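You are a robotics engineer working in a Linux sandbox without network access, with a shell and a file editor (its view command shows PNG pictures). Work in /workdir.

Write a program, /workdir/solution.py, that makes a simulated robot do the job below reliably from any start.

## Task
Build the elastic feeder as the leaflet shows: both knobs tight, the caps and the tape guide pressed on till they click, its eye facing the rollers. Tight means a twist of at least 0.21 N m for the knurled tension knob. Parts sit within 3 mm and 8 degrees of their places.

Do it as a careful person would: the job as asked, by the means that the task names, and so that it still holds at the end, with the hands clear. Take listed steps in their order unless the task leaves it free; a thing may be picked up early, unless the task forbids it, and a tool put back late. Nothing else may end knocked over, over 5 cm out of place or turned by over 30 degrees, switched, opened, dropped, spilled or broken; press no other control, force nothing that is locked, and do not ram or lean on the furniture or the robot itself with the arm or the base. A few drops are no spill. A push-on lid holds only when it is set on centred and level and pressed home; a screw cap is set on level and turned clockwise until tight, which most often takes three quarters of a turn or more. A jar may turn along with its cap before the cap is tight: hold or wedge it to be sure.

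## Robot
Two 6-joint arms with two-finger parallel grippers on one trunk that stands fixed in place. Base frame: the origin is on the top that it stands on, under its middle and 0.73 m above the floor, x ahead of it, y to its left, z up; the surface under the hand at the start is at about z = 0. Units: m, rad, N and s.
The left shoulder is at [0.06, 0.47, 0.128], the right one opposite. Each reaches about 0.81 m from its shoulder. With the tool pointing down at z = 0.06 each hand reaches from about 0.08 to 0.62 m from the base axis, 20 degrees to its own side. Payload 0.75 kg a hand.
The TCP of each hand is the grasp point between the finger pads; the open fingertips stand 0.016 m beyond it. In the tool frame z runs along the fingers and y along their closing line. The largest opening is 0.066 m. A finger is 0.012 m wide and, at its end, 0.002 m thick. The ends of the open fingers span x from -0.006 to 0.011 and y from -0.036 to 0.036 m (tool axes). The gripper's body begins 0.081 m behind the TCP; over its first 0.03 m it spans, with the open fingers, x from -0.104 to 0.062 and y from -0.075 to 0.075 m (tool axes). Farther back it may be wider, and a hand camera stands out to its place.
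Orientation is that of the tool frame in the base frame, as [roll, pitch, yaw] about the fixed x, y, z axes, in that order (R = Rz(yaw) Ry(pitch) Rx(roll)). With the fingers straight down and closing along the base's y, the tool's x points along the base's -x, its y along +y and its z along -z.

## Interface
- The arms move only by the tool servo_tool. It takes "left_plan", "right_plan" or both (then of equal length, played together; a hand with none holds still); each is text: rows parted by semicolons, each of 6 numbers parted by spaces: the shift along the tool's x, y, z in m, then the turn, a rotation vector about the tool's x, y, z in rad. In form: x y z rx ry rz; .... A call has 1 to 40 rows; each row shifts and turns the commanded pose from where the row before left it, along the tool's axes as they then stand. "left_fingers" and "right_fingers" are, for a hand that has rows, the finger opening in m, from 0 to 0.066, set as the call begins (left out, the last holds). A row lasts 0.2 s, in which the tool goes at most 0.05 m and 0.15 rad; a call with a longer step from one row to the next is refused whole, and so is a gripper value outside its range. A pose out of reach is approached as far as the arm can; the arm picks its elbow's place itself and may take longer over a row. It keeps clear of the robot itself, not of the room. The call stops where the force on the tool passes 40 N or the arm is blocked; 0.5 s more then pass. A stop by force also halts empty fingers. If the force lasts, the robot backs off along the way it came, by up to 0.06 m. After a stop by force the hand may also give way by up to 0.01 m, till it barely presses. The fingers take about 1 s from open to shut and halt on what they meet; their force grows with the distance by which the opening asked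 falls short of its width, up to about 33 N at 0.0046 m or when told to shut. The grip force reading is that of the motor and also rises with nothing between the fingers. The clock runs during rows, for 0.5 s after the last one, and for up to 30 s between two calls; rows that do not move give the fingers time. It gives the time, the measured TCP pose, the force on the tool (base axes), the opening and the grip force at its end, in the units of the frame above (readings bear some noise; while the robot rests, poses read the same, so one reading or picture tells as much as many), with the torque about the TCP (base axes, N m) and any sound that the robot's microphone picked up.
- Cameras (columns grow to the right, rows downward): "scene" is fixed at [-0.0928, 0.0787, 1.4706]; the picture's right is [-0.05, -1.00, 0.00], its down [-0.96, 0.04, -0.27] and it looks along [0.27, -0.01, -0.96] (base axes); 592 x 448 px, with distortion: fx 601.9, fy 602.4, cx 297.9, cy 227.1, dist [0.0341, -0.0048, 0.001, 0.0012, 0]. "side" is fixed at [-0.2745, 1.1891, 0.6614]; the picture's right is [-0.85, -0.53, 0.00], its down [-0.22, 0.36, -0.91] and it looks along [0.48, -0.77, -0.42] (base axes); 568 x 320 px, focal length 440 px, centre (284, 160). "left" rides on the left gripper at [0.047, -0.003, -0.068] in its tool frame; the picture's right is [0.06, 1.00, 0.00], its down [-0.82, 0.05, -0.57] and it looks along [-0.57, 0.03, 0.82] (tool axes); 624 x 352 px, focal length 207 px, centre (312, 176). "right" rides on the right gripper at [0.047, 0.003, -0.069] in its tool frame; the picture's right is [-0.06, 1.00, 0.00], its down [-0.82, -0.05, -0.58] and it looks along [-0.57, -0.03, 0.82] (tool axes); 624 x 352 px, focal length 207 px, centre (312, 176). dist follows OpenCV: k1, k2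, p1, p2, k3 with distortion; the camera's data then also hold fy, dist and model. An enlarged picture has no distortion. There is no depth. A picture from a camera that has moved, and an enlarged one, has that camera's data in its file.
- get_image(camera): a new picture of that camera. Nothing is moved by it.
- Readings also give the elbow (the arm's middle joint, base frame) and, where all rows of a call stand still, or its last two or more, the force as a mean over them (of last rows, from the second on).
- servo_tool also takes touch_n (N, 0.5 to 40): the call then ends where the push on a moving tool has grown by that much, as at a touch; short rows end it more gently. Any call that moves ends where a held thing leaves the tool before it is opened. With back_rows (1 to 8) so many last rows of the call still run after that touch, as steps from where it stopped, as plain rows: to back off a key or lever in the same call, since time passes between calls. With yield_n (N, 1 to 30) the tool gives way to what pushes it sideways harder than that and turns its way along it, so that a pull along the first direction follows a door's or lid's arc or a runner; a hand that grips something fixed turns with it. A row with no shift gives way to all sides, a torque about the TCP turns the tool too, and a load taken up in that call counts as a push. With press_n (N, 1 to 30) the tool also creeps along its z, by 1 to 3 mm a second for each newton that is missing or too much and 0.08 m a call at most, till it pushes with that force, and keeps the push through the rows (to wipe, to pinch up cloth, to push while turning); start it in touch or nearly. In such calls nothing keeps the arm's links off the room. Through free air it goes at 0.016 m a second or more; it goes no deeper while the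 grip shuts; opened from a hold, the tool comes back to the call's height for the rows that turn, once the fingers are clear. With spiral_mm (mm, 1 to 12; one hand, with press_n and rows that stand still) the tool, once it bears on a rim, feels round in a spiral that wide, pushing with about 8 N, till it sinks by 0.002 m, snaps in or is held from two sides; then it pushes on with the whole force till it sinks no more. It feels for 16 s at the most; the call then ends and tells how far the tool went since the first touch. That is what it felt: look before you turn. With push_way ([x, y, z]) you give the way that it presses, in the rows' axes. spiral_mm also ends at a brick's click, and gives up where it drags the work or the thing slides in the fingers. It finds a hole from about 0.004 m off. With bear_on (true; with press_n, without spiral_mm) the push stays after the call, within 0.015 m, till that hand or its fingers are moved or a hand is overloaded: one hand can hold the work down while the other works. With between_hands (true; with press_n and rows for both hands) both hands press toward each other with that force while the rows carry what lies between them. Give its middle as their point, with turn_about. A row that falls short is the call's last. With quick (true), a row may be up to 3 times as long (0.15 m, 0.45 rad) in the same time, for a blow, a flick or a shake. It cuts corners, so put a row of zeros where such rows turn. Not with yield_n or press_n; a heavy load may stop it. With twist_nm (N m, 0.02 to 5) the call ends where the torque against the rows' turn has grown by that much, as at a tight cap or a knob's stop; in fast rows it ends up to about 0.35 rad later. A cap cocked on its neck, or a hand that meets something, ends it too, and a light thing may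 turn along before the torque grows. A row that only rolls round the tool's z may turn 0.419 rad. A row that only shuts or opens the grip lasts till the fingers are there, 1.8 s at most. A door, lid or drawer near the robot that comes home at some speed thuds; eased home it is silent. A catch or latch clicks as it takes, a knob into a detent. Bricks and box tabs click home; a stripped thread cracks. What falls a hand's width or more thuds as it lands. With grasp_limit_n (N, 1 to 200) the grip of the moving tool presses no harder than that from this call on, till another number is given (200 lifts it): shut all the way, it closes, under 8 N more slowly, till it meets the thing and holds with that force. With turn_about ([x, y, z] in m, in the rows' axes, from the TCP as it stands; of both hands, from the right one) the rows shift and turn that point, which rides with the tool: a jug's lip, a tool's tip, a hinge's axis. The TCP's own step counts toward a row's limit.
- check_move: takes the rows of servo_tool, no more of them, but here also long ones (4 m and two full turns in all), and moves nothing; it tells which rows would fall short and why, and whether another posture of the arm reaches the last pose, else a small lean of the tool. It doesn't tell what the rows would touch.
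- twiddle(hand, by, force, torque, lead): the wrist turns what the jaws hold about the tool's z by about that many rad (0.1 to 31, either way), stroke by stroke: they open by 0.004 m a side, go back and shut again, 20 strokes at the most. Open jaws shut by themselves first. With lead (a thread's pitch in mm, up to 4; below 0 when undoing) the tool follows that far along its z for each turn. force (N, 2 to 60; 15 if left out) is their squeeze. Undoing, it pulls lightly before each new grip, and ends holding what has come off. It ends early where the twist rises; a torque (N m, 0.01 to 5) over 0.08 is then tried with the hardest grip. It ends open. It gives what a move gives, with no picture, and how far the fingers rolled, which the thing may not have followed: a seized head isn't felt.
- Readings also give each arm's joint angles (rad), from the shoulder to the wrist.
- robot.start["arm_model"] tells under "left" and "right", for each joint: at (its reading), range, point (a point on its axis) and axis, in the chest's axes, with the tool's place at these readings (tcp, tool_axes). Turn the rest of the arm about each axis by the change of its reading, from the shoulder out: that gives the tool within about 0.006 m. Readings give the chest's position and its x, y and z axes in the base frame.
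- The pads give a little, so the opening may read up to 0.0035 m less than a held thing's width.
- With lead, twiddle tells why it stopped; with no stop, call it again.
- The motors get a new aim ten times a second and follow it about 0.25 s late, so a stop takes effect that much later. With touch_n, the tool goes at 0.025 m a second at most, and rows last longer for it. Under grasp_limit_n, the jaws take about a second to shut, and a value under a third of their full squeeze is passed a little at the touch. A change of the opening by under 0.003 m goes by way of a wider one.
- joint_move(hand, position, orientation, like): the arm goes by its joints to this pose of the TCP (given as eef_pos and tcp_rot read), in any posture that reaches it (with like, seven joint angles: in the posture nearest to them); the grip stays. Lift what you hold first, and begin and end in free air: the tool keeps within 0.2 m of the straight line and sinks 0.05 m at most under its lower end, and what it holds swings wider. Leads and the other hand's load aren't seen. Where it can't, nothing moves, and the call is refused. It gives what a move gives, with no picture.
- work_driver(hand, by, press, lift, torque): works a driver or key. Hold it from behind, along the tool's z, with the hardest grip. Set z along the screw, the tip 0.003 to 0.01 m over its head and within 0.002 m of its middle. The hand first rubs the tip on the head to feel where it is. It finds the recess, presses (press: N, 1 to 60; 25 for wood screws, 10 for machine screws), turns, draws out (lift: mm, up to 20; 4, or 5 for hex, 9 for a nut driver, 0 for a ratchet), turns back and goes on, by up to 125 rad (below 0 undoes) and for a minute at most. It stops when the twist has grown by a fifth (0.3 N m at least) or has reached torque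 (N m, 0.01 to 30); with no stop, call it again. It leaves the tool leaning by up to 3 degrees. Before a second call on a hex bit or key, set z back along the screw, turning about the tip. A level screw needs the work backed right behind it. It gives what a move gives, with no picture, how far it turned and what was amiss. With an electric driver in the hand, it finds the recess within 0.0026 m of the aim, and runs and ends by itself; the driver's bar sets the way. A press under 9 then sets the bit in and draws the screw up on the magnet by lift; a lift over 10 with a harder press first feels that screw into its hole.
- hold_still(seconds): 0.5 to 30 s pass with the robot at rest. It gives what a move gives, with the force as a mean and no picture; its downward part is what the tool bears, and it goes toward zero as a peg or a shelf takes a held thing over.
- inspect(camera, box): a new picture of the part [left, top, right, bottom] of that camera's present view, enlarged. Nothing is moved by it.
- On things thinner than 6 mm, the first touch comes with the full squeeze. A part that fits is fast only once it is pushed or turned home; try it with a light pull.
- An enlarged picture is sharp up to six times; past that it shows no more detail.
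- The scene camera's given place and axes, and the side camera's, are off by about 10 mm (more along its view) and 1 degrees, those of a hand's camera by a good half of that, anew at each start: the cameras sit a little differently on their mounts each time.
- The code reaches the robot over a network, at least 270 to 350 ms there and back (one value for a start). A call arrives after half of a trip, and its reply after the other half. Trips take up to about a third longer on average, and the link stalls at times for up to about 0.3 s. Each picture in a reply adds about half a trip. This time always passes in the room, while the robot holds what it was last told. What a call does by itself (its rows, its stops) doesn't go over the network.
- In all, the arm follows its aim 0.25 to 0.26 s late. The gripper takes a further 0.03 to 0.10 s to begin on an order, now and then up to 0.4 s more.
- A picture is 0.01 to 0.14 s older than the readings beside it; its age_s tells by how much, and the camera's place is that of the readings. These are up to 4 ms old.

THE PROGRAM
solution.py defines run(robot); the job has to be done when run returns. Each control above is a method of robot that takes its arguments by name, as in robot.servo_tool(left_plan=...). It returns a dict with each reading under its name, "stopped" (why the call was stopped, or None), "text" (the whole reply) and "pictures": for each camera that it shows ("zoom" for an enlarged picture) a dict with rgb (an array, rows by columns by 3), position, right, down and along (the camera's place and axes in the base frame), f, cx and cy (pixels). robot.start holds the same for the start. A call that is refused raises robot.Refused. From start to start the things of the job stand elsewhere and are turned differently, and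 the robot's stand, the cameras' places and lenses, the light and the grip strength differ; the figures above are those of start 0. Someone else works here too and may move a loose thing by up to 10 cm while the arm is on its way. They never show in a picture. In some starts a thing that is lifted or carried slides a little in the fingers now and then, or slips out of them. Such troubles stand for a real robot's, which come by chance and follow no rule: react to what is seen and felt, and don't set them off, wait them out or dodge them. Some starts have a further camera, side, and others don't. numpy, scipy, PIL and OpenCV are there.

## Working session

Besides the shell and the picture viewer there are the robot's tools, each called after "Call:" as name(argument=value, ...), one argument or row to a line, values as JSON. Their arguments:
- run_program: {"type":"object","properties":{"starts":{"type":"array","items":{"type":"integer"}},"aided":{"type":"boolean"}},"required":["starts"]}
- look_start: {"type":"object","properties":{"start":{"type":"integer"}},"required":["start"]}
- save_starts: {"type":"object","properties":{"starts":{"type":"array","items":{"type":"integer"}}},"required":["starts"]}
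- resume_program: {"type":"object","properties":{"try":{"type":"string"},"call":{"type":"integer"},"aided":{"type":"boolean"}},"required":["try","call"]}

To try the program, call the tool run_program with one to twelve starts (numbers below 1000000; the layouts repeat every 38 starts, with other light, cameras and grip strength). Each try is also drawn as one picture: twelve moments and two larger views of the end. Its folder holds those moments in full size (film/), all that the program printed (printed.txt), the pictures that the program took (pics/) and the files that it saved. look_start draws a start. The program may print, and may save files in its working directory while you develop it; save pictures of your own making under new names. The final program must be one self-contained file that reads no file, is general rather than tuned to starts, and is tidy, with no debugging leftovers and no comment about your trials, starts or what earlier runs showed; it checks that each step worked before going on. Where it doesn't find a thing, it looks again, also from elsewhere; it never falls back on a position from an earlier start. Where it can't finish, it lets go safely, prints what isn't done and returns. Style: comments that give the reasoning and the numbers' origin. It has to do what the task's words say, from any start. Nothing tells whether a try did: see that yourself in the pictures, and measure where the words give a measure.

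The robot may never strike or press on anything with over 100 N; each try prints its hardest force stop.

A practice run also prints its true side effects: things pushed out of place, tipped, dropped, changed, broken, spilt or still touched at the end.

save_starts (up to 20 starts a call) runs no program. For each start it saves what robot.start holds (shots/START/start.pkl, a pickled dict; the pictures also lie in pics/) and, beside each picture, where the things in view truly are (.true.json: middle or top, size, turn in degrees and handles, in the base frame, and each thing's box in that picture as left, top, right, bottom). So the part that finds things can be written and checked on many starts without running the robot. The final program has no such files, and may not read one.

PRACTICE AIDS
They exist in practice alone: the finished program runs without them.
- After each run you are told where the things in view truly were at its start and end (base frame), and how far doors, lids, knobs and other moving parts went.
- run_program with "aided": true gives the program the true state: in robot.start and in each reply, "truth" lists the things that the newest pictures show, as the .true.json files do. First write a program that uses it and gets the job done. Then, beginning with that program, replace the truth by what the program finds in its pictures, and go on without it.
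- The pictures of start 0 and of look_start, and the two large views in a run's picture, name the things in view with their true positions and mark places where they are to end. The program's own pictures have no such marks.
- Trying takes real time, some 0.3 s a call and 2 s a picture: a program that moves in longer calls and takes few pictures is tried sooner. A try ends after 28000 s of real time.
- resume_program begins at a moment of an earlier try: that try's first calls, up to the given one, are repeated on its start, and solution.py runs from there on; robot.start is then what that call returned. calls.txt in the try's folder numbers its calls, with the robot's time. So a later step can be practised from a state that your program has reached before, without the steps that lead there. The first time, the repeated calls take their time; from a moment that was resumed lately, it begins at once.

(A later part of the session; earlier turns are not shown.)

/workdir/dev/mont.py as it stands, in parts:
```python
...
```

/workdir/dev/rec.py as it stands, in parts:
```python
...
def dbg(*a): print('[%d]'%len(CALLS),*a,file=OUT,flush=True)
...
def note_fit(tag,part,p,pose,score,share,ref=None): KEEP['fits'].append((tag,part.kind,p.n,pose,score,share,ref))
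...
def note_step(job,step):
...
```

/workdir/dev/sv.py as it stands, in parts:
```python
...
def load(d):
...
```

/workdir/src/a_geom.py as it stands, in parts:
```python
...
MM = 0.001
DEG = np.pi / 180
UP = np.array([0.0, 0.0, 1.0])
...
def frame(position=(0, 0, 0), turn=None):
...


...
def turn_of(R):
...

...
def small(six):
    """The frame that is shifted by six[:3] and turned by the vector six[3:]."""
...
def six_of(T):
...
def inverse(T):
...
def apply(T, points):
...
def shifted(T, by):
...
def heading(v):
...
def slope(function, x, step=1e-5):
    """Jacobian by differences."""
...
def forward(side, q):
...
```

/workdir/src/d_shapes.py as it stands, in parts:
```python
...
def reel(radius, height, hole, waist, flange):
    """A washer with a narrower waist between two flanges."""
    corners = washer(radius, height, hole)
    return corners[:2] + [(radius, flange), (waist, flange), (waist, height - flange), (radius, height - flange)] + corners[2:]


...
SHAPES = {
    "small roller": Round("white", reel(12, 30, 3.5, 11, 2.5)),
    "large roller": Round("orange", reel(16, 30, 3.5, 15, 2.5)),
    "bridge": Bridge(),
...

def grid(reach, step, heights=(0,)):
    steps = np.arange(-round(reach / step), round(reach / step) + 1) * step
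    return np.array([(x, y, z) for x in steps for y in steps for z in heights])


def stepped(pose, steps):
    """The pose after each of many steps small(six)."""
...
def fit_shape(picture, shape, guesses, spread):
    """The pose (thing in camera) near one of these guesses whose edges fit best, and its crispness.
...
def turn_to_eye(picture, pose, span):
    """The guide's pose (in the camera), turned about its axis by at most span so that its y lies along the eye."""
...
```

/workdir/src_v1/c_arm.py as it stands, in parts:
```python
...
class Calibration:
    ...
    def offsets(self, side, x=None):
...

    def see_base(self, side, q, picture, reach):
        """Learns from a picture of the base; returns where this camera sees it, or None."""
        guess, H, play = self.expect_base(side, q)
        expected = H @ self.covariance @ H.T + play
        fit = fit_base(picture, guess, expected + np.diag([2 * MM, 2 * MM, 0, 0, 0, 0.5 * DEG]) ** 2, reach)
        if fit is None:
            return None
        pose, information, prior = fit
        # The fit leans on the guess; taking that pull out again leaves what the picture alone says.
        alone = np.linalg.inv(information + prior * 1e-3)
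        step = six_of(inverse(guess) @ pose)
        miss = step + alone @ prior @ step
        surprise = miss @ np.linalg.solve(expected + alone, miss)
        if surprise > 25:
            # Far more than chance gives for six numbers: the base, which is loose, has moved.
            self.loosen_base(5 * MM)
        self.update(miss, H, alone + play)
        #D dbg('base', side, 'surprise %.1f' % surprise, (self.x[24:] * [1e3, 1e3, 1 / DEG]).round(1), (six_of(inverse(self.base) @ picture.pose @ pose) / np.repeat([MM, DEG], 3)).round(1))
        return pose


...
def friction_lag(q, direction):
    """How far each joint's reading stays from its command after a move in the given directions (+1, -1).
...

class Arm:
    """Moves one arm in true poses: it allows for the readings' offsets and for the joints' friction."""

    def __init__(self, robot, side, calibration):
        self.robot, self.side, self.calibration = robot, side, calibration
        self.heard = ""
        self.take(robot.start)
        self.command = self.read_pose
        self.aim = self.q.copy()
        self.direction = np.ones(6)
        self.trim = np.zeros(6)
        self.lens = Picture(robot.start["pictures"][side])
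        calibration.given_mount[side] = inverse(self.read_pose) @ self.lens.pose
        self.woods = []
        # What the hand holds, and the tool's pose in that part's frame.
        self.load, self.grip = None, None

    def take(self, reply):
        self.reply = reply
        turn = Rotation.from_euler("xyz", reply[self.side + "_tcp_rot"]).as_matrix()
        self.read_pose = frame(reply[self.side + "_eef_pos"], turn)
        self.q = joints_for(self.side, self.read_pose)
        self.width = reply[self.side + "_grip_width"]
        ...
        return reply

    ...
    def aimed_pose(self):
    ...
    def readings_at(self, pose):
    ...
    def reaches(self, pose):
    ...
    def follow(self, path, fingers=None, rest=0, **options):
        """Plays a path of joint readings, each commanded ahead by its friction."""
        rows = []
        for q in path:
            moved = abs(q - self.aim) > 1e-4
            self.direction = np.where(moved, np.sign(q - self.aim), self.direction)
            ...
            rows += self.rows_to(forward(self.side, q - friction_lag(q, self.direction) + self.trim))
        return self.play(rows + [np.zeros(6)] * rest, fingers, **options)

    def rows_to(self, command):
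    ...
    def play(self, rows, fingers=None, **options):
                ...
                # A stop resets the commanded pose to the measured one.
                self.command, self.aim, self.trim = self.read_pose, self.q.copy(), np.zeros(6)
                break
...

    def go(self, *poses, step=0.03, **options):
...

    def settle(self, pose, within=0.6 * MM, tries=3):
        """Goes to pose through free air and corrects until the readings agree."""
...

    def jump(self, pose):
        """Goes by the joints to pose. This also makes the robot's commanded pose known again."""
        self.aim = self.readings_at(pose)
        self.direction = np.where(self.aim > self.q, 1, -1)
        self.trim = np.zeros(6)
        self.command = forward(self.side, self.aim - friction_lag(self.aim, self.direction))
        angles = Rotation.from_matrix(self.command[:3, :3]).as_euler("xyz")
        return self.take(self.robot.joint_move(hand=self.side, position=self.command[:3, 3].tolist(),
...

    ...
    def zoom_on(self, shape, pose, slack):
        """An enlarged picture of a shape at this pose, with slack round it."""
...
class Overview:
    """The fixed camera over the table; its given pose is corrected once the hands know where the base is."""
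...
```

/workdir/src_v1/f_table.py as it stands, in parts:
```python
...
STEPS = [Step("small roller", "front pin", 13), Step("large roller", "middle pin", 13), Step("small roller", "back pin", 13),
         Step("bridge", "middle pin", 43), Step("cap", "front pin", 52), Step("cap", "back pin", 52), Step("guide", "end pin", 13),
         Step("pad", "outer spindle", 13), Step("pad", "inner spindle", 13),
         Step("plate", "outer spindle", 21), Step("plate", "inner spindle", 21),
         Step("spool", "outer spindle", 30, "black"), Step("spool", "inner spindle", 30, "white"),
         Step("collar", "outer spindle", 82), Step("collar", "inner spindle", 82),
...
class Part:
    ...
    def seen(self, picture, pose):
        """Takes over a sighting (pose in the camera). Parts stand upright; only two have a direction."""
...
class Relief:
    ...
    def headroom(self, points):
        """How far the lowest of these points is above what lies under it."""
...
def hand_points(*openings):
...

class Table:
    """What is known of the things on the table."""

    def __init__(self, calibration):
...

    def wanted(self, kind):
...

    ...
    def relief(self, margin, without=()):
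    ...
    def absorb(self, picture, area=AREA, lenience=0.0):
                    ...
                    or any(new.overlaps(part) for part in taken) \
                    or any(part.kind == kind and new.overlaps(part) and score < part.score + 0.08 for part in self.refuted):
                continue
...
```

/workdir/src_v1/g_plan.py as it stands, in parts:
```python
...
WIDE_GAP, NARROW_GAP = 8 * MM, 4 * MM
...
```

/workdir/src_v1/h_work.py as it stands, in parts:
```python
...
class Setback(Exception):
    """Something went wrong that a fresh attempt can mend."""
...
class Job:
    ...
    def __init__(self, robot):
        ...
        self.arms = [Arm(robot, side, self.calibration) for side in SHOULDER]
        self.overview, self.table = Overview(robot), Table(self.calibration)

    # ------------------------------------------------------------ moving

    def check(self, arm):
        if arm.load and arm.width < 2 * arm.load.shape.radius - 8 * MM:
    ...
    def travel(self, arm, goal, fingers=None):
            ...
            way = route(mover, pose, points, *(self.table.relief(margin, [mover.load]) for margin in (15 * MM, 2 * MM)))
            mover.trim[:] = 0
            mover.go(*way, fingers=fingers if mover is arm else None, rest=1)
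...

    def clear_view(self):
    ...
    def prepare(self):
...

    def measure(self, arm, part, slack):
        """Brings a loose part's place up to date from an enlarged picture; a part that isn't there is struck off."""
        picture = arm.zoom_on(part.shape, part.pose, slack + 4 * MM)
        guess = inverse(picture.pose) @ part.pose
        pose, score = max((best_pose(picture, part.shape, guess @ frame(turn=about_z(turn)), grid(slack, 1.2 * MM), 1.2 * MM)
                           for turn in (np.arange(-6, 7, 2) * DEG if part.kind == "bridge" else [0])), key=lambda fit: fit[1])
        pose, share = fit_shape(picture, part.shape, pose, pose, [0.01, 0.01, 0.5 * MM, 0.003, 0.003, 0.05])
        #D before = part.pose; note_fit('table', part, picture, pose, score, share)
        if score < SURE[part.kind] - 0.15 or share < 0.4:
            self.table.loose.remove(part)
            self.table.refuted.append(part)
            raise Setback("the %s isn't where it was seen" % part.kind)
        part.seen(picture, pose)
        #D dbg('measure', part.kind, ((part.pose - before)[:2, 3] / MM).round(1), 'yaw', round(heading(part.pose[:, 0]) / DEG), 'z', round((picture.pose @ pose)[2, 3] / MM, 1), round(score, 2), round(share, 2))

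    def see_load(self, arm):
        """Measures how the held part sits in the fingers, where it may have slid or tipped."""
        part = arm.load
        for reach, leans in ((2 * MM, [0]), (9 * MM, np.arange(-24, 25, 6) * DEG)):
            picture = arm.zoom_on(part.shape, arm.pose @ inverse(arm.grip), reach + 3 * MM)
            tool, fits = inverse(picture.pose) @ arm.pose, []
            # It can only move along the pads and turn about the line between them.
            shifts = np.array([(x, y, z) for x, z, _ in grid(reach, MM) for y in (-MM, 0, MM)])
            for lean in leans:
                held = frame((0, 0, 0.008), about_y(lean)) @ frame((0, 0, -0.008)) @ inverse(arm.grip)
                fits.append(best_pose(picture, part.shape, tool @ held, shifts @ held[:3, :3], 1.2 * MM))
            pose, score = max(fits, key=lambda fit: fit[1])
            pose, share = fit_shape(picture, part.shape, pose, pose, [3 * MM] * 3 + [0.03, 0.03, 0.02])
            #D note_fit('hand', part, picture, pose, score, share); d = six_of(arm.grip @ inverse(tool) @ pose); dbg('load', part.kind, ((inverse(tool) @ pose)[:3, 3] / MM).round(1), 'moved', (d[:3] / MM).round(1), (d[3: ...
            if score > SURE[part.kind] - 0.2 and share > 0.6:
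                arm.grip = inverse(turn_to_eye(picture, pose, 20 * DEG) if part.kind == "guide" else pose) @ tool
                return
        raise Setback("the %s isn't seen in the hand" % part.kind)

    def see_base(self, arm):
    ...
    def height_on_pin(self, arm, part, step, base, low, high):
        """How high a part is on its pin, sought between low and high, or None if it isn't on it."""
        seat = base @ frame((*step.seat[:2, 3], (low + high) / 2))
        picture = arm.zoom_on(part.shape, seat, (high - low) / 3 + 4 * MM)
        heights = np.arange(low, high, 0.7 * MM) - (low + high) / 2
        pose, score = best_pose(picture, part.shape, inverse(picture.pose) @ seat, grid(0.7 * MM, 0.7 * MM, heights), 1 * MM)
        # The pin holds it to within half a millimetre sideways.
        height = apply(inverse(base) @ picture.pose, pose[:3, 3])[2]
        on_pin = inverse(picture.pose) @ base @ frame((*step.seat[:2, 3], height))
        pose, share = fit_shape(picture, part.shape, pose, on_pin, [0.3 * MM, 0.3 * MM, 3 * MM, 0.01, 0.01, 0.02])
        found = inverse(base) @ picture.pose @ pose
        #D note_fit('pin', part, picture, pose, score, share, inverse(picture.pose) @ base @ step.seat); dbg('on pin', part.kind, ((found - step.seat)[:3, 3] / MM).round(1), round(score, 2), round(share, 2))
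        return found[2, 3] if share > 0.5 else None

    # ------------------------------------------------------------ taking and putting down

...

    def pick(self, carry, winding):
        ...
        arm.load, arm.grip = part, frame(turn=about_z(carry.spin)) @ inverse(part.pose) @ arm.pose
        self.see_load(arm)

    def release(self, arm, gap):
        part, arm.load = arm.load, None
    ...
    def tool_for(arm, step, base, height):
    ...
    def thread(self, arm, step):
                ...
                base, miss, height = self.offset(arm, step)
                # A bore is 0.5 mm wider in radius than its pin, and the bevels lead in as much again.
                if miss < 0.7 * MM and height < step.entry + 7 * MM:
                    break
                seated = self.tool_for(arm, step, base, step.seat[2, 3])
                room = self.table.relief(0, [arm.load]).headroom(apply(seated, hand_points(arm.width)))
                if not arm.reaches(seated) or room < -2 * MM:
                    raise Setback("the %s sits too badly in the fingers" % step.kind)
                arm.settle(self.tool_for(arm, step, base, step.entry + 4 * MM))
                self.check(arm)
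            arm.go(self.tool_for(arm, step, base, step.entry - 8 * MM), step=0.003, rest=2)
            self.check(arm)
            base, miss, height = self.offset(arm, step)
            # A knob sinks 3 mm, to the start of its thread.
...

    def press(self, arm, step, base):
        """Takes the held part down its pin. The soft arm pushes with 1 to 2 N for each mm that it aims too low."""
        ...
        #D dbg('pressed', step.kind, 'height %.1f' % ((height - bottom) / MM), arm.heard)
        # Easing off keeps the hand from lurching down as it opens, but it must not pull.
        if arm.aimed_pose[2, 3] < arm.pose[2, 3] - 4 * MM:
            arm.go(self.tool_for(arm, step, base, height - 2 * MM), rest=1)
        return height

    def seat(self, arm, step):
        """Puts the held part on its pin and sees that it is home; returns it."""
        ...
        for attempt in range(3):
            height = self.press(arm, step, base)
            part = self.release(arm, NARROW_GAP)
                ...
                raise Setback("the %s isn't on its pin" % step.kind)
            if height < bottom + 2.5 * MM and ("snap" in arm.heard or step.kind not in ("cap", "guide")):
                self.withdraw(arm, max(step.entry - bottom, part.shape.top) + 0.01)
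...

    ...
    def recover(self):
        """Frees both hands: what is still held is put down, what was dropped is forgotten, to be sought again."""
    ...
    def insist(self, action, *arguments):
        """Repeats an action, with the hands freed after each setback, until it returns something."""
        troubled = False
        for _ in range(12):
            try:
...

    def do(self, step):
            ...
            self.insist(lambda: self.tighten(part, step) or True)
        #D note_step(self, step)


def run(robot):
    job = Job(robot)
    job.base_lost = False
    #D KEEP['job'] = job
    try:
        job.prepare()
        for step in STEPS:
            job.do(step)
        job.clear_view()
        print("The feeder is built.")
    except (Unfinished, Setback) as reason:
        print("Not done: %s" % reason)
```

```bash
cd /workdir && python - <<'E'
def sub(f,old,new,cnt=1):
    s=open(f).read(); assert s.count(old)>=1,(f,old[:60]); open(f,'w').write(s.replace(old,new) if cnt==0 else s.replace(old,new,cnt))
def between(f,a,b,new):
    s=open(f).read(); i=s.index(a); j=s.index(b,i) if b else len(s); open(f,'w').write(s[:i]+new+s[j:])
f='src/d_shapes.py'
sub(f,'''(waist, flange), (waist, height - flange), (radius, height - flange)]''','''(waist, flange + 0.8), (waist, height - flange - 0.8), (radius, height - flange)]''')
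sub(f,'reel(12, 30, 3.5, 11, 2.5)','reel(12, 30, 3.5, 10.8, 3)'); sub(f,'reel(16, 30, 3.5, 15, 2.5)','reel(16, 30, 3.5, 14.8, 3)')
sub(f,'''def grid(reach, step, heights=(0,)):''','''def steps_of(*spans):
    """All steps small(six) made of these six spans' values."""
    return np.stack(np.meshgrid(*spans, indexing="ij"), -1).reshape(-1, 6).astype(float)


def span(reach, step):
    return np.arange(-round(reach / step), round(reach / step) + 1) * step


def grid(reach, step, heights=(0,)):''')
sub(f,'''    steps = np.arange(-round(reach / step), round(reach / step) + 1) * step
    return np.array([(x, y, z) for x in steps for y in steps for z in heights])''','''    return steps_of(span(reach, step), span(reach, step), heights, 0, 0, 0)[:, :3]''')

f='src/c_arm.py'
sub(f,'''class Arm:
''','''# A joint is only turned back for more than this, since crossing its friction costs some accuracy.
WORTH_TURNING = np.array([1, 3, 2, 0.3, 0.3, 0.3]) / 1000


class Arm:
''')
sub(f,'''        self.command = self.read_pose
        self.aim = self.q.copy()
        self.direction = np.ones(6)
        self.trim = np.zeros(6)
''','''        self.rest_at(self.read_pose, self.q)
        self.direction = np.ones(6)
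''')
sub(f,'''    def take(self, reply):''','''    def rest_at(self, command, aim):
        """command: the robot's commanded pose. aim: the readings wanted. trim: what settle() adds to them."""
        self.command, self.aim, self.farthest, self.trim = command, aim, aim, np.zeros(6)

    def take(self, reply):''')
between(f,'        for q in path:\n            moved','        return self.play(rows + ','''        for self.aim in path:
            goal = self.aim + self.trim
            onward = (goal - self.farthest) * self.direction
            self.farthest = np.where((onward > 0) | (onward < -WORTH_TURNING), goal, self.farthest)
            self.direction = np.where(onward < -WORTH_TURNING, -self.direction, self.direction)
            rows += self.rows_to(forward(self.side, goal - friction_lag(goal, self.direction)))
''')
sub(f,'''self.command, self.aim, self.trim = self.read_pose, self.q.copy(), np.zeros(6)''','''self.rest_at(self.read_pose, self.q)''')
between(f,'    def settle(','    def jump(','''    def ease(self, pose):
        """Takes a push off by aiming at pose, with no joint turning back: that could pull."""
        self.farthest = self.readings_at(pose) + self.trim
        self.follow([self.readings_at(pose)], rest=1)

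    def settle(self, pose, within, tries):
        """Goes to pose through free air and corrects until the readings agree; returns whether it had to move.

        The shoulder has least friction on its way down, and turning it back costs millimetres. So the hand comes
        from above, and what then is amiss sideways is mended by the three light joints of the wrist alone.
        """
        point = inverse(self.grip)[:3, 3] if self.load else np.zeros(3)

        def miss(tool):
            """Of the held part's foot: x, y, z, and the turn about the upright as a length at the bridge's holes."""
            return np.r_[apply(pose, point) - apply(tool, point), turn_of(pose @ inverse(tool))[2] * 0.042]

        moved = np.linalg.norm(miss(self.pose)[[0, 1, 3]]) > 3 * MM or not -8 * MM < miss(self.pose)[2] < 2 * MM \\
            or np.linalg.norm(turn_of(pose @ inverse(self.pose))) > 2.5 * DEG
        if moved:
            self.trim = np.zeros(6)
            self.go(shifted(pose, UP * 8 * MM), pose, step=0.008, rest=1)
        for left in range(tries, -1, -1):
            off, goal, self.aim = miss(self.pose), self.aim + self.trim, self.readings_at(pose)
            self.trim = goal - self.aim
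            if not left or self.reply["stopped"] or np.linalg.norm(off[[0, 1, 3]]) < within and off[2] > -1.5 * MM:
                break
            self.trim += self.readings_at(shifted(pose, UP * min(off[2], 0))) - self.aim
            J = slope(lambda q: miss(forward(self.side, q + self.calibration.offsets(self.side))), self.q)
            self.trim[3:] -= np.linalg.solve(J[[0, 1, 3], 3:], off[[0, 1, 3]])
            self.follow([self.aim], rest=1)
            moved = True
        return moved

''')
between(f,'        self.aim = self.readings_at(pose)\n        self.direction = np.where(self.aim > self.q','        angles = ','''        aim = self.readings_at(pose)
        self.direction = np.where(aim > self.q, 1, -1)
        self.rest_at(forward(self.side, aim - friction_lag(aim, self.direction)), aim)
''')

f='src/h_work.py'
sub(f,'''        self.overview, self.table = Overview(robot), Table(self.calibration)
''','''        self.overview, self.table = Overview(robot), Table(self.calibration)
        self.base_lost = False
        self.hint = None  # where a part that has gone missing was last known to be
        self.done = []
''')
sub(f,'mover.trim[:] = 0','mover.trim = np.zeros(6)')
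between(f,'    def measure(','    def see_base(','''    def measure(self, arm, part, slack):
        """Brings a loose part's place up to date from an enlarged picture; a part that isn't there is struck off."""
        picture = arm.zoom_on(part.shape, part.pose, slack + 4 * MM)
        turns = span(slack / 0.1, 1 * DEG) if part.kind == "bridge" else 0
        guesses = stepped(inverse(picture.pose) @ part.pose, steps_of(span(slack, MM), span(slack, MM), 0, 0, 0, turns))
        pose, score = fit_shape(picture, part.shape, guesses, [0.7 * MM, 0.7 * MM, 0.4 * MM, 0.002, 0.002, 0.01 * np.any(turns)])
        #D before = part.pose; note_fit('table', part, picture, pose, score, 0)
        if score < CRISP:
            self.table.loose.remove(part)
            self.table.refuted.append(part)
            raise Setback("the %s isn't where it was seen" % part.kind)
        part.seen(picture, pose)
        #D dbg('measure', part.kind, ((part.pose - before)[:2, 3] / MM).round(1), 'yaw', round(heading(part.pose[:, 0]) / DEG), 'z', round((picture.pose @ pose)[2, 3] / MM, 1), round(score, 2))

    def see_load(self, arm):
        """Measures how the held part sits in the fingers, where it may have slid or tipped; False if it can't."""
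        part, best = arm.load, CRISP
        grip, pads = arm.grip, frame((0, 0, 8 * MM))
        for reach, lean in ((2 * MM, 3 * DEG), (9 * MM, 24 * DEG)):
            picture = arm.zoom_on(part.shape, arm.pose @ inverse(grip), reach + 3 * MM)
            tool = inverse(picture.pose) @ arm.pose
            # It can only move along the pads and turn about the line between them.
            steps = steps_of(span(reach, MM), span(MM, MM), span(reach, MM), 0, span(lean, 3 * DEG), 0)
            pose, score = fit_shape(picture, part.shape, stepped(tool @ pads, steps) @ inverse(grip @ pads),
                                    [0.7 * MM] * 3 + [0.02, 0.02, 0.015 * (part.kind == "bridge")])
            #D note_fit('hand', part, picture, pose, score, 0); d = six_of(grip @ inverse(tool) @ pose); dbg('load', part.kind, ((inverse(tool) @ pose)[:3, 3] / MM).round(1), 'moved', (d[:3] / MM).round(1), (d[3:] / DEG).round(1), round(score, 2))
            if score > best:
                arm.grip = inverse(turn_to_eye(picture, pose, 20 * DEG) if part.kind == "guide" else pose) @ tool
                best = score + 0.03
            if score > 2 * CRISP:
                break
        return best > CRISP

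''')
between(f,'        seat = base @ frame((*step.seat[:2, 3], (low + high) / 2))','    # ------------------------------------------------------------ taking and','''        seat = base @ frame((*step.seat[:2, 3], (low + high) / 2))
        picture = arm.zoom_on(part.shape, seat, (high - low) / 3 + 4 * MM)
        # The pin holds it to within half a millimetre sideways.
        steps = steps_of(span(0.6 * MM, 0.6 * MM), span(0.6 * MM, 0.6 * MM), span((high - low) / 2, 0.7 * MM), 0, 0, 0)
        pose, score = fit_shape(picture, part.shape, stepped(inverse(picture.pose) @ seat, steps),
                                [0.4 * MM, 0.4 * MM, 0.7 * MM, 0.005, 0.005, 0.005 * (part.kind == "bridge")])
        found = inverse(base) @ picture.pose @ pose
        #D note_fit('pin', part, picture, pose, score, 0, inverse(picture.pose) @ base @ step.seat); dbg('on pin', part.kind, ((found - step.seat)[:3, 3] / MM).round(1), round(score, 2))
        return found[2, 3] if score > CRISP else None

''')
sub(f,'''        self.see_load(arm)
        base = self.see_base(arm)
''','''        if not self.see_load(arm):
            raise Setback("the %s can't be made out in the hand" % step.kind)
        base = self.see_base(arm)
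''')
between(f,'''                # A bore is 0.5 mm wider''','''            arm.go(self.tool_for(arm, step, base, step.entry - 8''','''                seated = self.tool_for(arm, step, base, step.seat[2, 3])
                room = self.table.relief(0, [arm.load]).headroom(apply(seated, hand_points(arm.width)))
                if not arm.reaches(seated) or room < -2 * MM:
                    raise Setback("the %s sits too badly in the fingers" % step.kind)
                # A bore is 0.5 mm wider in radius than its pin, and the bevels lead in as much again.
                if not arm.settle(self.tool_for(arm, step, base, step.entry + 4 * MM), 0.6 * MM, 2):
                    break
                self.check(arm)
''')
sub(f,'''        # Easing off keeps the hand from lurching down as it opens, but it must not pull.
        if arm.aimed_pose[2, 3] < arm.pose[2, 3] - 4 * MM:
            arm.go(self.tool_for(arm, step, base, height - 2 * MM), rest=1)
''','''        # Easing off keeps the hand from lurching down as it opens.
        if arm.aimed_pose[2, 3] < arm.pose[2, 3] - 3 * MM:
            arm.ease(self.tool_for(arm, step, base, height))
''')
between(f,'''            height = self.press(arm, step, base)''','''            if height < bottom + 2.5''','''            felt = self.press(arm, step, base)
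            part = self.release(arm, NARROW_GAP)
            base = self.see_base(arm)
            # With the pin through it the part can't have gone elsewhere, even if the picture shows it poorly.
            height = self.height_on_pin(arm, part, step, base, bottom - 3 * MM, max(felt, bottom) + 8 * MM) or felt
''')
sub(f,'''        troubled = False
        for _ in range(12):''','''        troubled, reason = False, "it is put down and taken up again without end"
        for _ in range(12):''')
sub(f,'''        #D note_step(self, step)
''','''        self.done.append(step)
        #D note_step(self, step)

    def stand_clear(self):
        """Puts down whatever is held and takes both hands away."""
        self.base_lost = False
        self.insist(self.clear_view if not any(arm.load for arm in self.arms) else lambda: self.recover() or self.clear_view())
''')
between(f,'def run(robot):',None,'''def run(robot):
    job = Job(robot)
    #D KEEP['job'] = job
    try:
        job.insist(lambda: job.prepare() or True)
        for step in STEPS:
            job.do(step)
        print("The feeder is built.")
    except (Unfinished, robot.Refused) as reason:
        undone = [str(step) for step in STEPS if step not in job.done]
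        #D undone = undone[:1]; dbg('UNFINISHED', reason)
        print("Stopped because %s. Not done: %s." % (reason, "; ".join(undone)))
    try:
        job.stand_clear()
    except (Unfinished, robot.Refused) as reason:
        print("The hands aren't clear: %s." % reason)
''')
sub('src/f_table.py','''

class Table:''','''# The crispness from which a close look counts.
CRISP = 0.2


class Table:''')
sub('src/f_table.py','score < part.score + 0.08 for part','score < part.score + 0.08 - 2 * lenience for part')
E
python dev/build.py && cd dev && python c2.py | awk 'NR%3==0'
```

```text
1870 lines
1 table small 53 [470.9 167.   -0. ] [0.  0.1] 0.73 0.2s
1 hand small 61 [ 1.7  0.3 21.1] [-0.1 -0.2] 0.66 0.3s
1 pin small 75 [ 0.2 -0.7  0.6] [-0.2 -0.1] 0.67 0.2s
1 hand large 87 [ 0.1 -0.7 18.9] [ 1.1 -0. ] 0.74 0.3s
1 hand large 101 [-0.  -0.6 18.7] [1.1 0. ] 0.77 0.2s
1 hand large 118 [-0.1 -0.5 18.7] [ 1.1 -0. ] 0.75 0.3s
17 table small 48 [ 450.6 -208.3    0.1] [-0.1  0. ] 0.62 0.2s
17 hand small 59 [ 0.3 -0.6 21.1] [0.4 0.2] 0.68 0.3s
17 pin small 72 [ 0.6 -0.1  0.5] [ 0.3 -0.1] 0.64 0.2s
17 hand small 85 [ 6.5  0.6 20.3] [-13.1   0.4] 0.71 0.3s
17 hand small 97 [ 6.5  0.6 20.3] [-13.2   0.3] 0.74 0.4s
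17 hand small 107 [ 6.5  0.5 20.3] [-13.3   0.4] 0.71 0.3s
4 table small 44 [468.9 154.3   0.5] [0.  0.1] 0.71 0.2s
4 hand small 52 [ 1.4 -0.2 19.4] [0.4 0.1] 0.64 0.3s
4 hand small 62 [ 1.6 -0.1 19.5] [ 0.  -0.2] 0.68 0.2s
```

Call:
run_program(
  starts=[0,1,4,17],
)

```text
start 0: the program ran to its end; ended at 1819 s after 1124 calls; force stops 0; side effects: none; picture: runs/014_start0/film.png
truly, at the start (base frame, m): feeder base middle [0.325, 0.04, 0.052], turned -90.0 degrees; brake pad middle [0.458, -0.072, 0.004], turned 61.0 degrees; spool plate middle [0.439, 0.291, 0.005], turned 11.0 degrees; black elastic spool middle [0.28, 0.525, 0.026], turned -174.0 degrees; spool collar middle [0.484, 0.085, 0.006], turned -25.0 degrees; brake pad middle [0.339, 0.405, 0.004], turned 49.0 degrees; spool plate middle [0.599, 0.422, 0.005], turned -106.0 degrees; white elastic spool middle [0.631, 0.327, 0.026], turned -9.0 degrees; spool collar middle [0.329, 0.237, 0.006], turned -53.0 degrees; small roller middle [0.217, -0.057, 0.015], turned -146.0 degrees; large roller middle [0.464, -0.245, 0.015], turned -86.0 degrees; small roller middle [0.377, -0.317, 0.015], turned -4.0 degrees; roller bridge middle [0.208, -0.329, 0.005], turned 16.0 degrees; knurled tension knob middle [0.255, -0.227, 0.008], turned -74.0 degrees; knurled tension knob middle [0.309, -0.137, 0.008], turned -93.0 degrees; pin cap middle [0.418, -0.178, 0.009], turned 156.0 degrees
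truly, at the end (base frame, m): feeder base middle [0.323, 0.038, 0.052], turned -89.0 degrees; brake pad middle [0.335, 0.057, 0.017], turned 73.0 degrees; spool plate middle [0.333, 0.136, 0.026], turned 51.0 degrees; black elastic spool middle [0.333, 0.137, 0.056], turned 127.0 degrees; spool collar middle [0.334, 0.056, 0.088], turned 66.0 degrees; brake pad middle [0.333, 0.136, 0.017], turned -12.0 degrees; spool plate middle [0.335, 0.057, 0.026], turned -161.0 degrees; white elastic spool middle [0.335, 0.056, 0.056], turned -85.0 degrees; spool collar middle [0.333, 0.137, 0.088], turned -63.0 degrees; small roller middle [0.282, -0.026, 0.028], turned -165.0 degrees; large roller middle [0.324, -0.025, 0.028], turned -75.0 degrees; small roller middle [0.366, -0.024, 0.028], turned -3.0 degrees; roller bridge middle [0.325, -0.025, 0.048], turned -89.0 degrees; knurled tension knob middle [0.155, -0.313, 0.008], turned -66.0 degrees; knurled tension knob middle [0.23, -0.362, 0.008], turned -101.0 degrees; pin cap middle [0.366, -0.025, 0.061], turned 177.0 degrees
Stopped because the knob isn't where it was seen. Not done: the knob on the outer spindle.

start 1: the program ran to its end; ended at 530 s after 333 calls; force stops 0; side effects: fd cap0 is still touched; picture: runs/014_start1/film.png
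truly, at the start (base frame, m): feeder base middle [0.285, 0.086, 0.052], turned -84.0 degrees; brake pad middle [0.326, 0.422, 0.004], turned 92.0 degrees; spool plate middle [0.143, 0.252, 0.005], turned -42.0 degrees; black elastic spool middle [0.429, 0.386, 0.026], turned 108.0 degrees; spool collar middle [0.426, 0.106, 0.006], turned -91.0 degrees; brake pad middle [0.524, 0.355, 0.004], turned 80.0 degrees; spool plate middle [0.351, 0.292, 0.005], turned -154.0 degrees; white elastic spool middle [0.208, 0.392, 0.026], turned -172.0 degrees; spool collar middle [0.411, 0.018, 0.006], turned -16.0 degrees; small roller middle [0.165, -0.046, 0.015], turned -132.0 degrees; large roller middle [0.522, -0.32, 0.015], turned 55.0 degrees; small roller middle [0.469, 0.171, 0.015], turned -151.0 degrees; roller bridge middle [0.281, -0.243, 0.005], turned -23.0 degrees; knurled tension knob middle [0.367, -0.211, 0.008], turned -103.0 degrees; knurled tension knob middle [0.445, -0.337, 0.008], turned -23.0 degrees; pin cap middle [0.392, -0.066, 0.009], turned 47.0 degrees
truly, at the end (base frame, m): feeder base middle [0.285, 0.086, 0.052], turned -84.0 degrees; brake pad middle [0.326, 0.422, 0.004], turned 92.0 degrees; spool plate middle [0.143, 0.252, 0.005], turned -42.0 degrees; black elastic spool middle [0.429, 0.386, 0.026], turned 108.0 degrees; spool collar middle [0.426, 0.106, 0.006], turned -91.0 degrees; brake pad middle [0.524, 0.355, 0.004], turned 80.0 degrees; spool plate middle [0.351, 0.292, 0.005], turned -154.0 degrees; white elastic spool middle [0.208, 0.392, 0.026], turned -172.0 degrees; spool collar middle [0.411, 0.018, 0.006], turned -16.0 degrees; small roller middle [0.25, 0.019, 0.028], turned -143.0 degrees; large roller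 middle [0.291, 0.022, 0.028], turned 91.0 degrees; small roller middle [0.334, 0.026, 0.028], turned -134.0 degrees; roller bridge middle [0.291, 0.022, 0.048], turned -85.0 degrees; knurled tension knob middle [0.367, -0.211, 0.008], turned -103.0 degrees; knurled tension knob middle [0.445, -0.337, 0.008], turned -23.0 degrees; pin cap middle [0.125, -0.756, 0.297], turned -56.0 degrees
Stopped because the cap on the front pin won't go home. Not done: the cap on the front pin.

start 4: the program ran to its end; ended at 1422 s after 856 calls; force stops 2, the hardest at 53 N; side effects: none; picture: runs/014_start4/film.png
truly, at the start (base frame, m): feeder base middle [0.201, 0.061, 0.052], turned -71.0 degrees; brake pad middle [0.346, 0.181, 0.004], turned -156.0 degrees; spool plate middle [0.486, 0.459, 0.005], turned 56.0 degrees; black elastic spool middle [0.369, 0.343, 0.026], turned -41.0 degrees; spool collar middle [0.271, 0.381, 0.006], turned 68.0 degrees; brake pad middle [0.403, 0.223, 0.004], turned 70.0 degrees; spool plate middle [0.497, 0.348, 0.005], turned 110.0 degrees; white elastic spool middle [0.271, 0.566, 0.026], turned 42.0 degrees; spool collar middle [0.456, 0.089, 0.006], turned -126.0 degrees; small roller middle [0.468, 0.156, 0.015], turned 79.0 degrees; large roller middle [0.363, -0.072, 0.015], turned 83.0 degrees; small roller middle [0.344, 0.087, 0.015], turned -16.0 degrees; roller bridge middle [0.343, -0.286, 0.005], turned -168.0 degrees; knurled tension knob middle [0.462, -0.144, 0.008], turned -82.0 degrees; knurled tension knob middle [0.231, -0.169, 0.008], turned 17.0 degrees; pin cap middle [0.395, 0.115, 0.009], turned 94.0 degrees
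truly, at the end (base frame, m): feeder base middle [0.201, 0.061, 0.052], turned -71.0 degrees; brake pad middle [0.181, 0.157, 0.017], turned -178.0 degrees; spool plate middle [0.206, 0.082, 0.026], turned -46.0 degrees; black elastic spool middle [0.181, 0.158, 0.056], turned -82.0 degrees; spool collar middle [0.206, 0.081, 0.088], turned 29.0 degrees; brake pad middle [0.206, 0.081, 0.017], turned 37.0 degrees; spool plate middle [0.181, 0.157, 0.026], turned 38.0 degrees; white elastic spool middle [0.206, 0.081, 0.056], turned -49.0 degrees; spool collar middle [0.181, 0.158, 0.088], turned -143.0 degrees; small roller middle [0.181, -0.013, 0.028], turned 38.0 degrees; large roller middle [0.221, 0.0, 0.028], turned 101.0 degrees; small roller middle [0.261, 0.014, 0.028], turned 33.0 degrees; roller bridge middle [0.22, 0.001, 0.048], turned 109.0 degrees; knurled tension knob middle [0.161, 0.113, 0.021], turned 11.0 degrees; knurled tension knob middle [0.231, -0.169, 0.008], turned 17.0 degrees; pin cap middle [0.261, 0.014, 0.061], turned 124.0 degrees
Stopped because the fingers missed the knob. Not done: the knob on the outer spindle.

start 17: the program ran to its end; ended at 1507 s after 1060 calls; force stops 2, the hardest at 46 N; side effects: fd knob0 on the floor; picture: runs/014_start17/film.png
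truly, at the start (base frame, m): feeder base middle [0.298, -0.021, 0.052], turned -82.0 degrees; brake pad middle [0.308, 0.43, 0.004], turned 155.0 degrees; spool plate middle [0.267, 0.211, 0.005], turned -135.0 degrees; black elastic spool middle [0.233, 0.313, 0.026], turned 78.0 degrees; spool collar middle [0.459, 0.218, 0.006], turned -124.0 degrees; brake pad middle [0.373, 0.231, 0.004], turned 110.0 degrees; spool plate middle [0.226, 0.472, 0.005], turned -31.0 degrees; white elastic spool middle [0.508, 0.397, 0.026], turned 1.0 degrees; spool collar middle [0.32, 0.334, 0.006], turned 74.0 degrees; small roller middle [0.449, 0.035, 0.015], turned 102.0 degrees; large roller middle [0.398, -0.308, 0.015], turned -43.0 degrees; small roller middle [0.453, -0.206, 0.015], turned -177.0 degrees; roller bridge middle [0.369, -0.474, 0.005], turned 10.0 degrees; knurled tension knob middle [0.471, -0.432, 0.008], turned 102.0 degrees; knurled tension knob middle [0.327, -0.231, 0.008], turned 138.0 degrees; pin cap middle [0.404, -0.214, 0.009], turned 117.0 degrees
truly, at the end (base frame, m): feeder base middle [0.298, -0.021, 0.052], turned -82.0 degrees; spool plate middle [0.296, 0.077, 0.026], turned -147.0 degrees; black elastic spool middle [0.296, 0.077, 0.056], turned 56.0 degrees; spool collar middle [0.308, -0.001, 0.088], turned -126.0 degrees; brake pad middle [0.307, -0.001, 0.017], turned 86.0 degrees; spool plate middle [0.308, -0.001, 0.026], turned -95.0 degrees; white elastic spool middle [0.308, -0.001, 0.056], turned -51.0 degrees; spool collar middle [0.296, 0.077, 0.088], turned 41.0 degrees; small roller middle [0.349, -0.078, 0.028], turned 69.0 degrees; large roller middle [0.307, -0.084, 0.028], turned -26.0 degrees; roller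 bridge middle [0.307, -0.084, 0.048], turned 98.0 degrees; knurled tension knob middle [-1.658, -0.873, -0.715], turned 16.0 degrees; knurled tension knob middle [0.327, -0.231, 0.008], turned 138.0 degrees; pin cap middle [0.266, -0.09, 0.061], turned 145.0 degrees; pin cap middle [0.349, -0.078, 0.061], turned -11.0 degrees; tape guide middle [0.315, -0.14, 0.035], turned 99.0 degrees
Stopped because the fingers missed the knob. Not done: the knob on the outer spindle.
```

```bash
cd /workdir
for s in 0 1 4 17; do echo "--- $s"; grep -E 'SETBACK|DONE|UNFIN|real|== .*via' runs/014_start$s/dbg.txt | cut -c1-110 | sed 's/DONE the //; s/ on the .*//' | tr '\n' ';' | cut -c1-1500; echo; done
```

```text
--- 0
[64] small roller;[89] large roller;[132] small roller;[175] bridge;[211] cap;[255] cap;[294] guide;[330] pad;[397] pad;[437] SETBACK the plate sits too badly in the fingers;[478] plate;[516] plate;[557] black spool;[598] white spool;[637] collar;[700] collar;[797] SETBACK the knob won't go onto the pin;[910] SETBACK the knob won't go onto the pin;[918] SETBACK the knob slipped out;[993] SETBACK the knob won't go onto the pin;[997] SETBACK the place to put the knob down is taken;[1015] SETBACK the fingers missed the knob;[1022] SETBACK the knob isn't where it was seen;[1026] SETBACK the knob isn't where it was seen;[1070] SETBACK the knob isn't where it was seen;[1073] SETBACK the knob isn't where it was seen;[1117] SETBACK the knob isn't where it was seen;[1120] SETBACK the knob isn't where it was seen;[1120] UNFINISHED the knob isn't where it was seen;[1124] real 2211 cpu 226;

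--- 1
[133] small roller;[161] large roller;[200] small roller;[246] bridge;[329] UNFINISHED the cap;[333] real 592 cpu 42;

--- 4
[85] small roller;[93] SETBACK the right arm was stopped: stopped in row 2 (right hand): the force;[97] SETBACK the large roller isn't where it was seen;[136] large roller;[182] small roller;[235] bridge;[276] cap;[290] SETBACK the cap sits too badly in the fingers;[339] cap;[423] guide;[453] pad;[493] pad;[531] plate;[570] plate;[612] black spool;[653] white spool;[689] collar;[730] collar;[784] SETBACK the fingers missed the knob;[790] SETBACK the fingers missed the knob;[796] SETBACK the fingers missed the knob;[803] SETBACK the fingers missed the knob;[809] SETBACK the fingers missed the knob;[815] SETBACK the fingers missed the knob;[821] SETBACK the fingers missed the knob;[827] SETBACK the fingers missed the knob;[834] SETBACK the fingers missed the knob;[841] SETBACK the fingers missed the knob;[846] SETBACK the fingers missed the knob;[851] SETBACK the fingers missed the knob;[851] UNFINISHED the fingers missed the knob;[852] SETBACK the left arm was stopped: stopped in row 4 (left hand): the held thing left the tool; the comman;[856] real 1604 cpu 105;

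--- 17
[83] small roller;[124] large roller;[163] small roller;[206] bridge;[246] cap;[319] cap;[322] SETBACK things lie otherwise than planned;[395] guide;[473] pad;[545] pad;[586] plate;[597] SETBACK the plate slipped out;[630] plate;[673] black spool;[714] white spool;[781] collar;[835] collar;[926] SETBACK the knob won't go onto the pin;[986] SETBACK the fingers missed the knob;[992] SETBACK the fingers missed the knob;[998] SETBACK the fingers missed the knob;[1004] SETBACK the fingers missed the knob;[1011] SETBACK the fingers missed the knob;[1017] SETBACK the fingers missed the knob;[1024] SETBACK the fingers missed the knob;[1031] SETBACK the fingers missed the knob;[1037] SETBACK the fingers missed the knob;[1043] SETBACK the fingers missed the knob;[1049] SETBACK the fingers missed the knob;[1056] SETBACK the fingers missed the knob;[1056] UNFINISHED the fingers missed the knob;[1060] real 1815 cpu 107;
```

```bash
cd /workdir/dev && cat > st.py <<'E'
# score statistics of close-up fits: python st.py 014
from ld import *
import collections
S=collections.defaultdict(list)
for pre in sys.argv[1:]:
  for d in sorted(glob.glob('/workdir/runs/%s_*'%pre)):
    for f in pickle.load(open(d+'/log.pkl','rb'))['keep']['fits']: S[f[1],f[0]].append(f[4])
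for k in sorted(set(k for k,_ in S)):
    print('%-13s'%k,'  '.join('%s n%3d '%(t,len(S[k,t]))+' '.join('%.2f'%v for v in np.percentile(S[k,t],[0,10,50,100])) for t in ('table','hand','pin') if S[k,t]))
E
python st.py 014
```

```text
bridge        table n  8 0.88 0.89 0.93 0.94  hand n 31 0.82 0.84 0.87 0.91  pin n  4 0.83 0.83 0.83 0.84
cap           table n 16 0.74 0.75 0.76 0.79  hand n 51 0.62 0.67 0.71 0.77  pin n 11 0.73 0.75 0.78 0.80
collar        table n 12 0.71 0.71 0.75 0.83  hand n 57 0.57 0.62 0.67 0.74  pin n  6 0.64 0.64 0.66 0.69
guide         table n  7 0.52 0.53 0.56 0.62  hand n 31 0.48 0.50 0.56 0.60  pin n  5 0.61 0.61 0.62 0.64
knob          table n 21 0.00 0.01 0.41 0.54  hand n129 0.32 0.36 0.39 0.54  pin n  2 0.07 0.08 0.11 0.14
large roller  table n 11 0.08 0.24 0.69 0.74  hand n 22 0.60 0.72 0.74 0.77  pin n  4 0.70 0.70 0.71 0.73
pad           table n 12 0.64 0.64 0.70 0.75  hand n 58 0.36 0.62 0.68 0.75  pin n  7 0.54 0.54 0.60 0.68
plate         table n 16 0.70 0.80 0.84 0.88  hand n 49 0.28 0.69 0.73 0.83  pin n  6 0.67 0.67 0.69 0.72
small roller  table n 16 0.60 0.63 0.67 0.75  hand n 65 0.58 0.63 0.69 0.72  pin n  8 0.51 0.58 0.65 0.66
spool         table n 12 0.39 0.44 0.54 0.70  hand n 42 0.62 0.72 0.76 0.79  pin n  6 0.59 0.62 0.68 0.72
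```

```bash
cd /workdir && cat > dev/lg.sh <<'E'
#!/bin/bash
# lg.sh run from to [nomoves]
awk -F'[][]' -v a=$2 -v b=$3 '$2>=a && $2<=b' /workdir/runs/$1/dbg.txt | { [ -n "$4" ] && grep -vE "$4" || cat; } | cut -c1-135 | sed -E 's/ +/ /g; s/\[ /[/g; s/ \]/]/g'
E
chmod +x dev/lg.sh; dev/lg.sh 014_start1 247 333 'base (left|right)'
```

```text
[247] . r 9 [394. -73. 83.] err [-0.4 -2.2 -0.7] F [4. 5. 0.] w 31.9 
[249] measure cap [0.3 -0.1] yaw 0 z -0.2 0.78
[250] . r 7 [391. -71. 39.] err [-2.1 -0.8 -0.4] F [1. 1. 2.] w 31.9 
[251] . r 2 [392. -71. 37.] err [-0.8 -0.9 -2.1] F [-2. -2. 1.] w 31.9 
[252] measure cap [-0.2 -0.4] yaw 0 z -0.0 0.76
[253] . r 5 [391. -71. 19.] err [-1.6 -0.5 0.1] F [0. 0. 1.] w 31.9 
[254] . r 2 [392. -71. 16.] err [-0.9 -0.9 -2.7] F [1. 2. 0.] w 31.9 
[255] . r 5 [392. -72. 16.] err [-1.3 -1.6 -2.9] F [-2. -3. 1.] w 14.7 
[256] load cap [0.1 -0.2 17.2] moved [0.6 1.6 -1.2] [-0.5 -0.5 0.] 0.7
[257] . r 15 [247. 15. 98.] err [-1.7 -0.5 2.7] F [2. 3. -1.] w 14.7 
[258] load cap [0.6 -0.4 16.2] moved [0.5 -0.1 1.1] [0.3 -0. -0.] 0.75
[259] offset [0.81 -2.8] miss 2.91 over entry 21.7 [0.2 0.1 0.1]
[260] . r 4 [248. 14. 82.] err [-1.2 -1.8 0.6] F [0. -1. 2.] w 14.7 
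[261] . r 2 [250. 15. 80.] err [0.3 -0.6 -1.1] F [-0. -1. 1.] w 14.7 
[262] . r 2 [250. 15. 80.] err [0.3 -0.6 -1.4] F [-1. -1. 1.] w 14.7 
[263] load cap [1. -0.4 15.6] moved [0.3 -0.2 0.5] [0.1 -0.5 -0.] 0.73
[264] offset [0.81 -0.33] miss 0.88 over entry 2.9 [0.1 -0.3 -0.1]
[265] . r 2 [249. 17. 78.] err [-0.3 0.2 -2.1] F [0. 1. 1.] w 14.7 
[266] load cap [0.8 -0.3 15.9] moved [-0.2 0.1 -0.3] [0.2 0.5 -0.] 0.76
[267] offset [-0.68 -0.38] miss 0.78 over entry 1.1 [0.2 0.5 -0.1]
[268] . r 4 [249. 14. 81.] err [-0.9 -1.9 0.4] F [1. 1. 0.] w 14.7 
[269] . r 2 [248. 14. 78.] err [-1. -1.7 -3.2] F [-2. -5. -0.] w 14.7 
[270] . r 2 [250. 16. 77.] err [0.3 -0.1 -3.3] F [-0. -2. 1.] w 14.7 
[271] load cap [0.7 -0.3 15.7] moved [-0. -0. 0.2] [0.2 0.7 0.] 0.74
[272] offset [-0.35 0.01] miss 0.35 over entry 0.7 [0.1 0.9 0.]
[273] . r 4 [247. 16. 80.] err [-2.2 -0.7 -0.6] F [0. -1. 1.] w 14.7 
[274] . r 2 [248. 17. 77.] err [-1. 0.2 -3.4] F [1. 1. 1.] w 14.7 
[275] . r 2 [249. 16. 77.] err [-0.9 0. -3.8] F [-0. 1. 1.] w 14.7 
[276] load cap [0.7 -0.4 16.1] moved [-0. 0.1 -0.4] [-0.1 -0.8 -0.] 0.73
[277] offset [-0.04 -1.06] miss 1.06 over entry -0.7 [0.1 -1. 0.1]
[278] . r 5 [248. 14. 77.] err [-1.6 -2.1 -3.6] F [0. 2. 1.] w 14.7 
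[279] . r 2 [250. 15. 77.] err [0.3 -0.9 -3.9] F [-1. -0. 1.] w 14.7 
[280] . r 2 [250. 15. 77.] err [0.1 -0.7 -4.] F [-2. -3. 1.] w 14.7 
[281] . r 7 [250. 16. 69.] err [0.5 0.4 0.5] F [-1. -3. 5.] w 14.7 
[282] load cap [1. -0.1 15.7] moved [0.1 -0.4 0.5] [-1.5 -0.2 0.] 0.71
[283] offset [-0.41 -0.19] miss 0.45 over entry -7.5 [-1.7 0.3 -0.]
[284] . r 4 [250. 16. 69.] err [0.1 0.3 3.6] F [0. 1. 3.] w 14.7 
[285] . r 4 [250. 16. 69.] err [0.1 0.3 5.6] F [0. -0. 4.] w 14.7 
[286] . r 3 [250. 16. 69.] err [0. 0.4 7.2] F [-2. -5. 9.] w 14.7 
[287] . r 3 [249. 16. 68.] err [-0.3 -0.4 8.2] F [-3. -10. 16.] w 14.6 
[288] . r 3 [249. 16. 68.] err [-0.2 -0.4 10.2] F [-4. -11. 18.] w 14.6 
[289] . r 3 [249. 16. 68.] err [-0.2 -0.3 12.1] F [-3. -12. 19.] w 14.6 
[290] . r 4 [249. 16. 68.] err [-0.2 -0.2 14.1] F [-4. -12. 23.] w 14.6 
[291] . r 3 [249. 16. 68.] err [-0.1 -0.2 16.] F [-4. -13. 25.] w 14.6 
[292] . r 4 [249. 16. 68.] err [-0.1 -0.2 18.] F [-5. -15. 27.] w 14.4 
[292] pressed cap height -0.0 
[293] . r 2 [249. 16. 68.] err [-0.1 -0.1 0.1] F [0. -5. 2.] w 14.4 
[294] . r 5 [249. 16. 68.] err [-0.5 0. 0.1] F [-0. -3. 4.] w 24.4 
[296] on pin cap [-0.5 0.3 -1.3] 0.75
[297] . r 5 [249. 16. 69.] err [-0.9 -0.3 -0.6] F [-1. 1. 1.] w 24.5 
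[298] . r 5 [250. 16. 69.] err [-0.5 -0.9 -0.7] F [-0. -1. 2.] w 14.8 
[299] . r 3 [250. 16. 69.] err [-0.5 -0.8 0.] F [-0. 0. 6.] w 14.8 
[300] . r 3 [250. 16. 69.] err [-0.5 -0.8 2.] F [1. 0. 10.] w 14.8 
[301] . r 4 [250. 16. 69.] err [-0.5 -0.8 4.] F [-0. -1. 14.] w 14.8 
[302] . r 3 [250. 16. 69.] err [-0.4 -0.8 6.] F [-1. -3. 15.] w 14.8 
[303] . r 4 [250. 16. 69.] err [-0.4 -0.7 8.] F [-1. -4. 18.] w 14.8 
[304] . r 3 [250. 16. 69.] err [-0.3 -0.6 10.] F [-1. -5. 19.] w 14.8 
[305] . r 4 [250. 16. 69.] err [-0.3 -0.6 11.9] F [-2. -7. 19.] w 14.8 
[306] . r 3 [250. 16. 69.] err [-0.2 -0.4 13.9] F [-3. -8. 22.] w 14.8 
[307] . r 4 [250. 16. 69.] err [-0.2 -0.4 15.8] F [-2. -8. 22.] w 14.8 
[307] pressed cap height -2.3 
[308] . r 2 [250. 16. 69.] err [-0.3 -0.2 -0.] F [1. -2. 1.] w 14.7 
[309] . r 5 [249. 15. 68.] err [-1.6 -1.2 -1.2] F [-1. -3. 1.] w 23.9 
[311] on pin cap [-0.2 0. -0.7] 0.78
[312] . r 4 [249. 16. 70.] err [-1.5 -0.6 -0.2] F [-1. -2. 1.] w 24.0 
[313] . r 2 [250. 15. 68.] err [-0.7 -1.7 -2.3] F [-1. -4. -0.] w 24.0 
[314] . r 5 [250. 15. 68.] err [-0.8 -1.4 -2.3] F [-2. -5. 3.] w 14.3 
[315] . r 3 [250. 15. 68.] err [-0.8 -1.4 -1.1] F [-3. -4. 5.] w 14.2 
[316] . r 3 [250. 15. 68.] err [-0.8 -1.4 0.7] F [-3. -5. 8.] w 14.2 
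[317] . r 4 [250. 15. 68.] err [-0.8 -1.4 2.7] F [-3. -4. 13.] w 14.2 
[318] . r 4 [250. 15. 68.] err [-0.8 -1.4 4.7] F [-3. -5. 15.] w 14.2 
[319] . r 4 [250. 15. 68.] err [-0.8 -1.4 6.5] F [-3. -7. 18.] w 14.2 
[320] . r 4 [250. 15. 68.] err [-0.8 -1.4 8.5] F [-3. -7. 19.] w 14.2 
[321] . r 4 [250. 15. 68.] err [-0.8 -1.4 10.5] F [-5. -9. 21.] w 14.2 
[322] . r 3 [250. 15. 68.] err [-0.9 -1.4 12.5] F [-4. -10. 22.] w 14.2 
[323] . r 4 [250. 15. 68.] err [-0.9 -1.4 14.5] F [-5. -12. 24.] w 14.2 
[323] pressed cap height -3.5 
[324] . r 2 [250. 16. 68.] err [-0.8 -1.3 0.1] F [-3. -5. 4.] w 14.2 
[325] . r 5 [253. 15. 68.] err [2.2 -2.3 0.2] F [-1. -4. 3.] w 23.8 
[327] on pin cap [-0.5 0.1 -1.3] 0.78
[328] . r 4 [250. 17. 68.] err [-0.2 0. -2.2] F [-1. -3. -0.] w 24.2 
[329] . r 5 [250. 17. 68.] err [0.1 -0.1 -2.3] F [1. -1. 7.] w 14.0 
[329] UNFINISHED the cap on the front pin won't go home
[330] . r 33 [329. -500. 300.] err [-1.4 -0.3 0.3] F [0. -0. -2.] w 14.0 pop
[331] . l 18 [121. 759. 299.] err [1.4 -0.7 -1.2] F [-0. -2. -2.] w 32.5 
[332] . r 18 [120. -760. 302.] err [0.1 0.1 2.4] F [-1. 3. -2.] w 14.0 
[333] real 592 cpu 42
```

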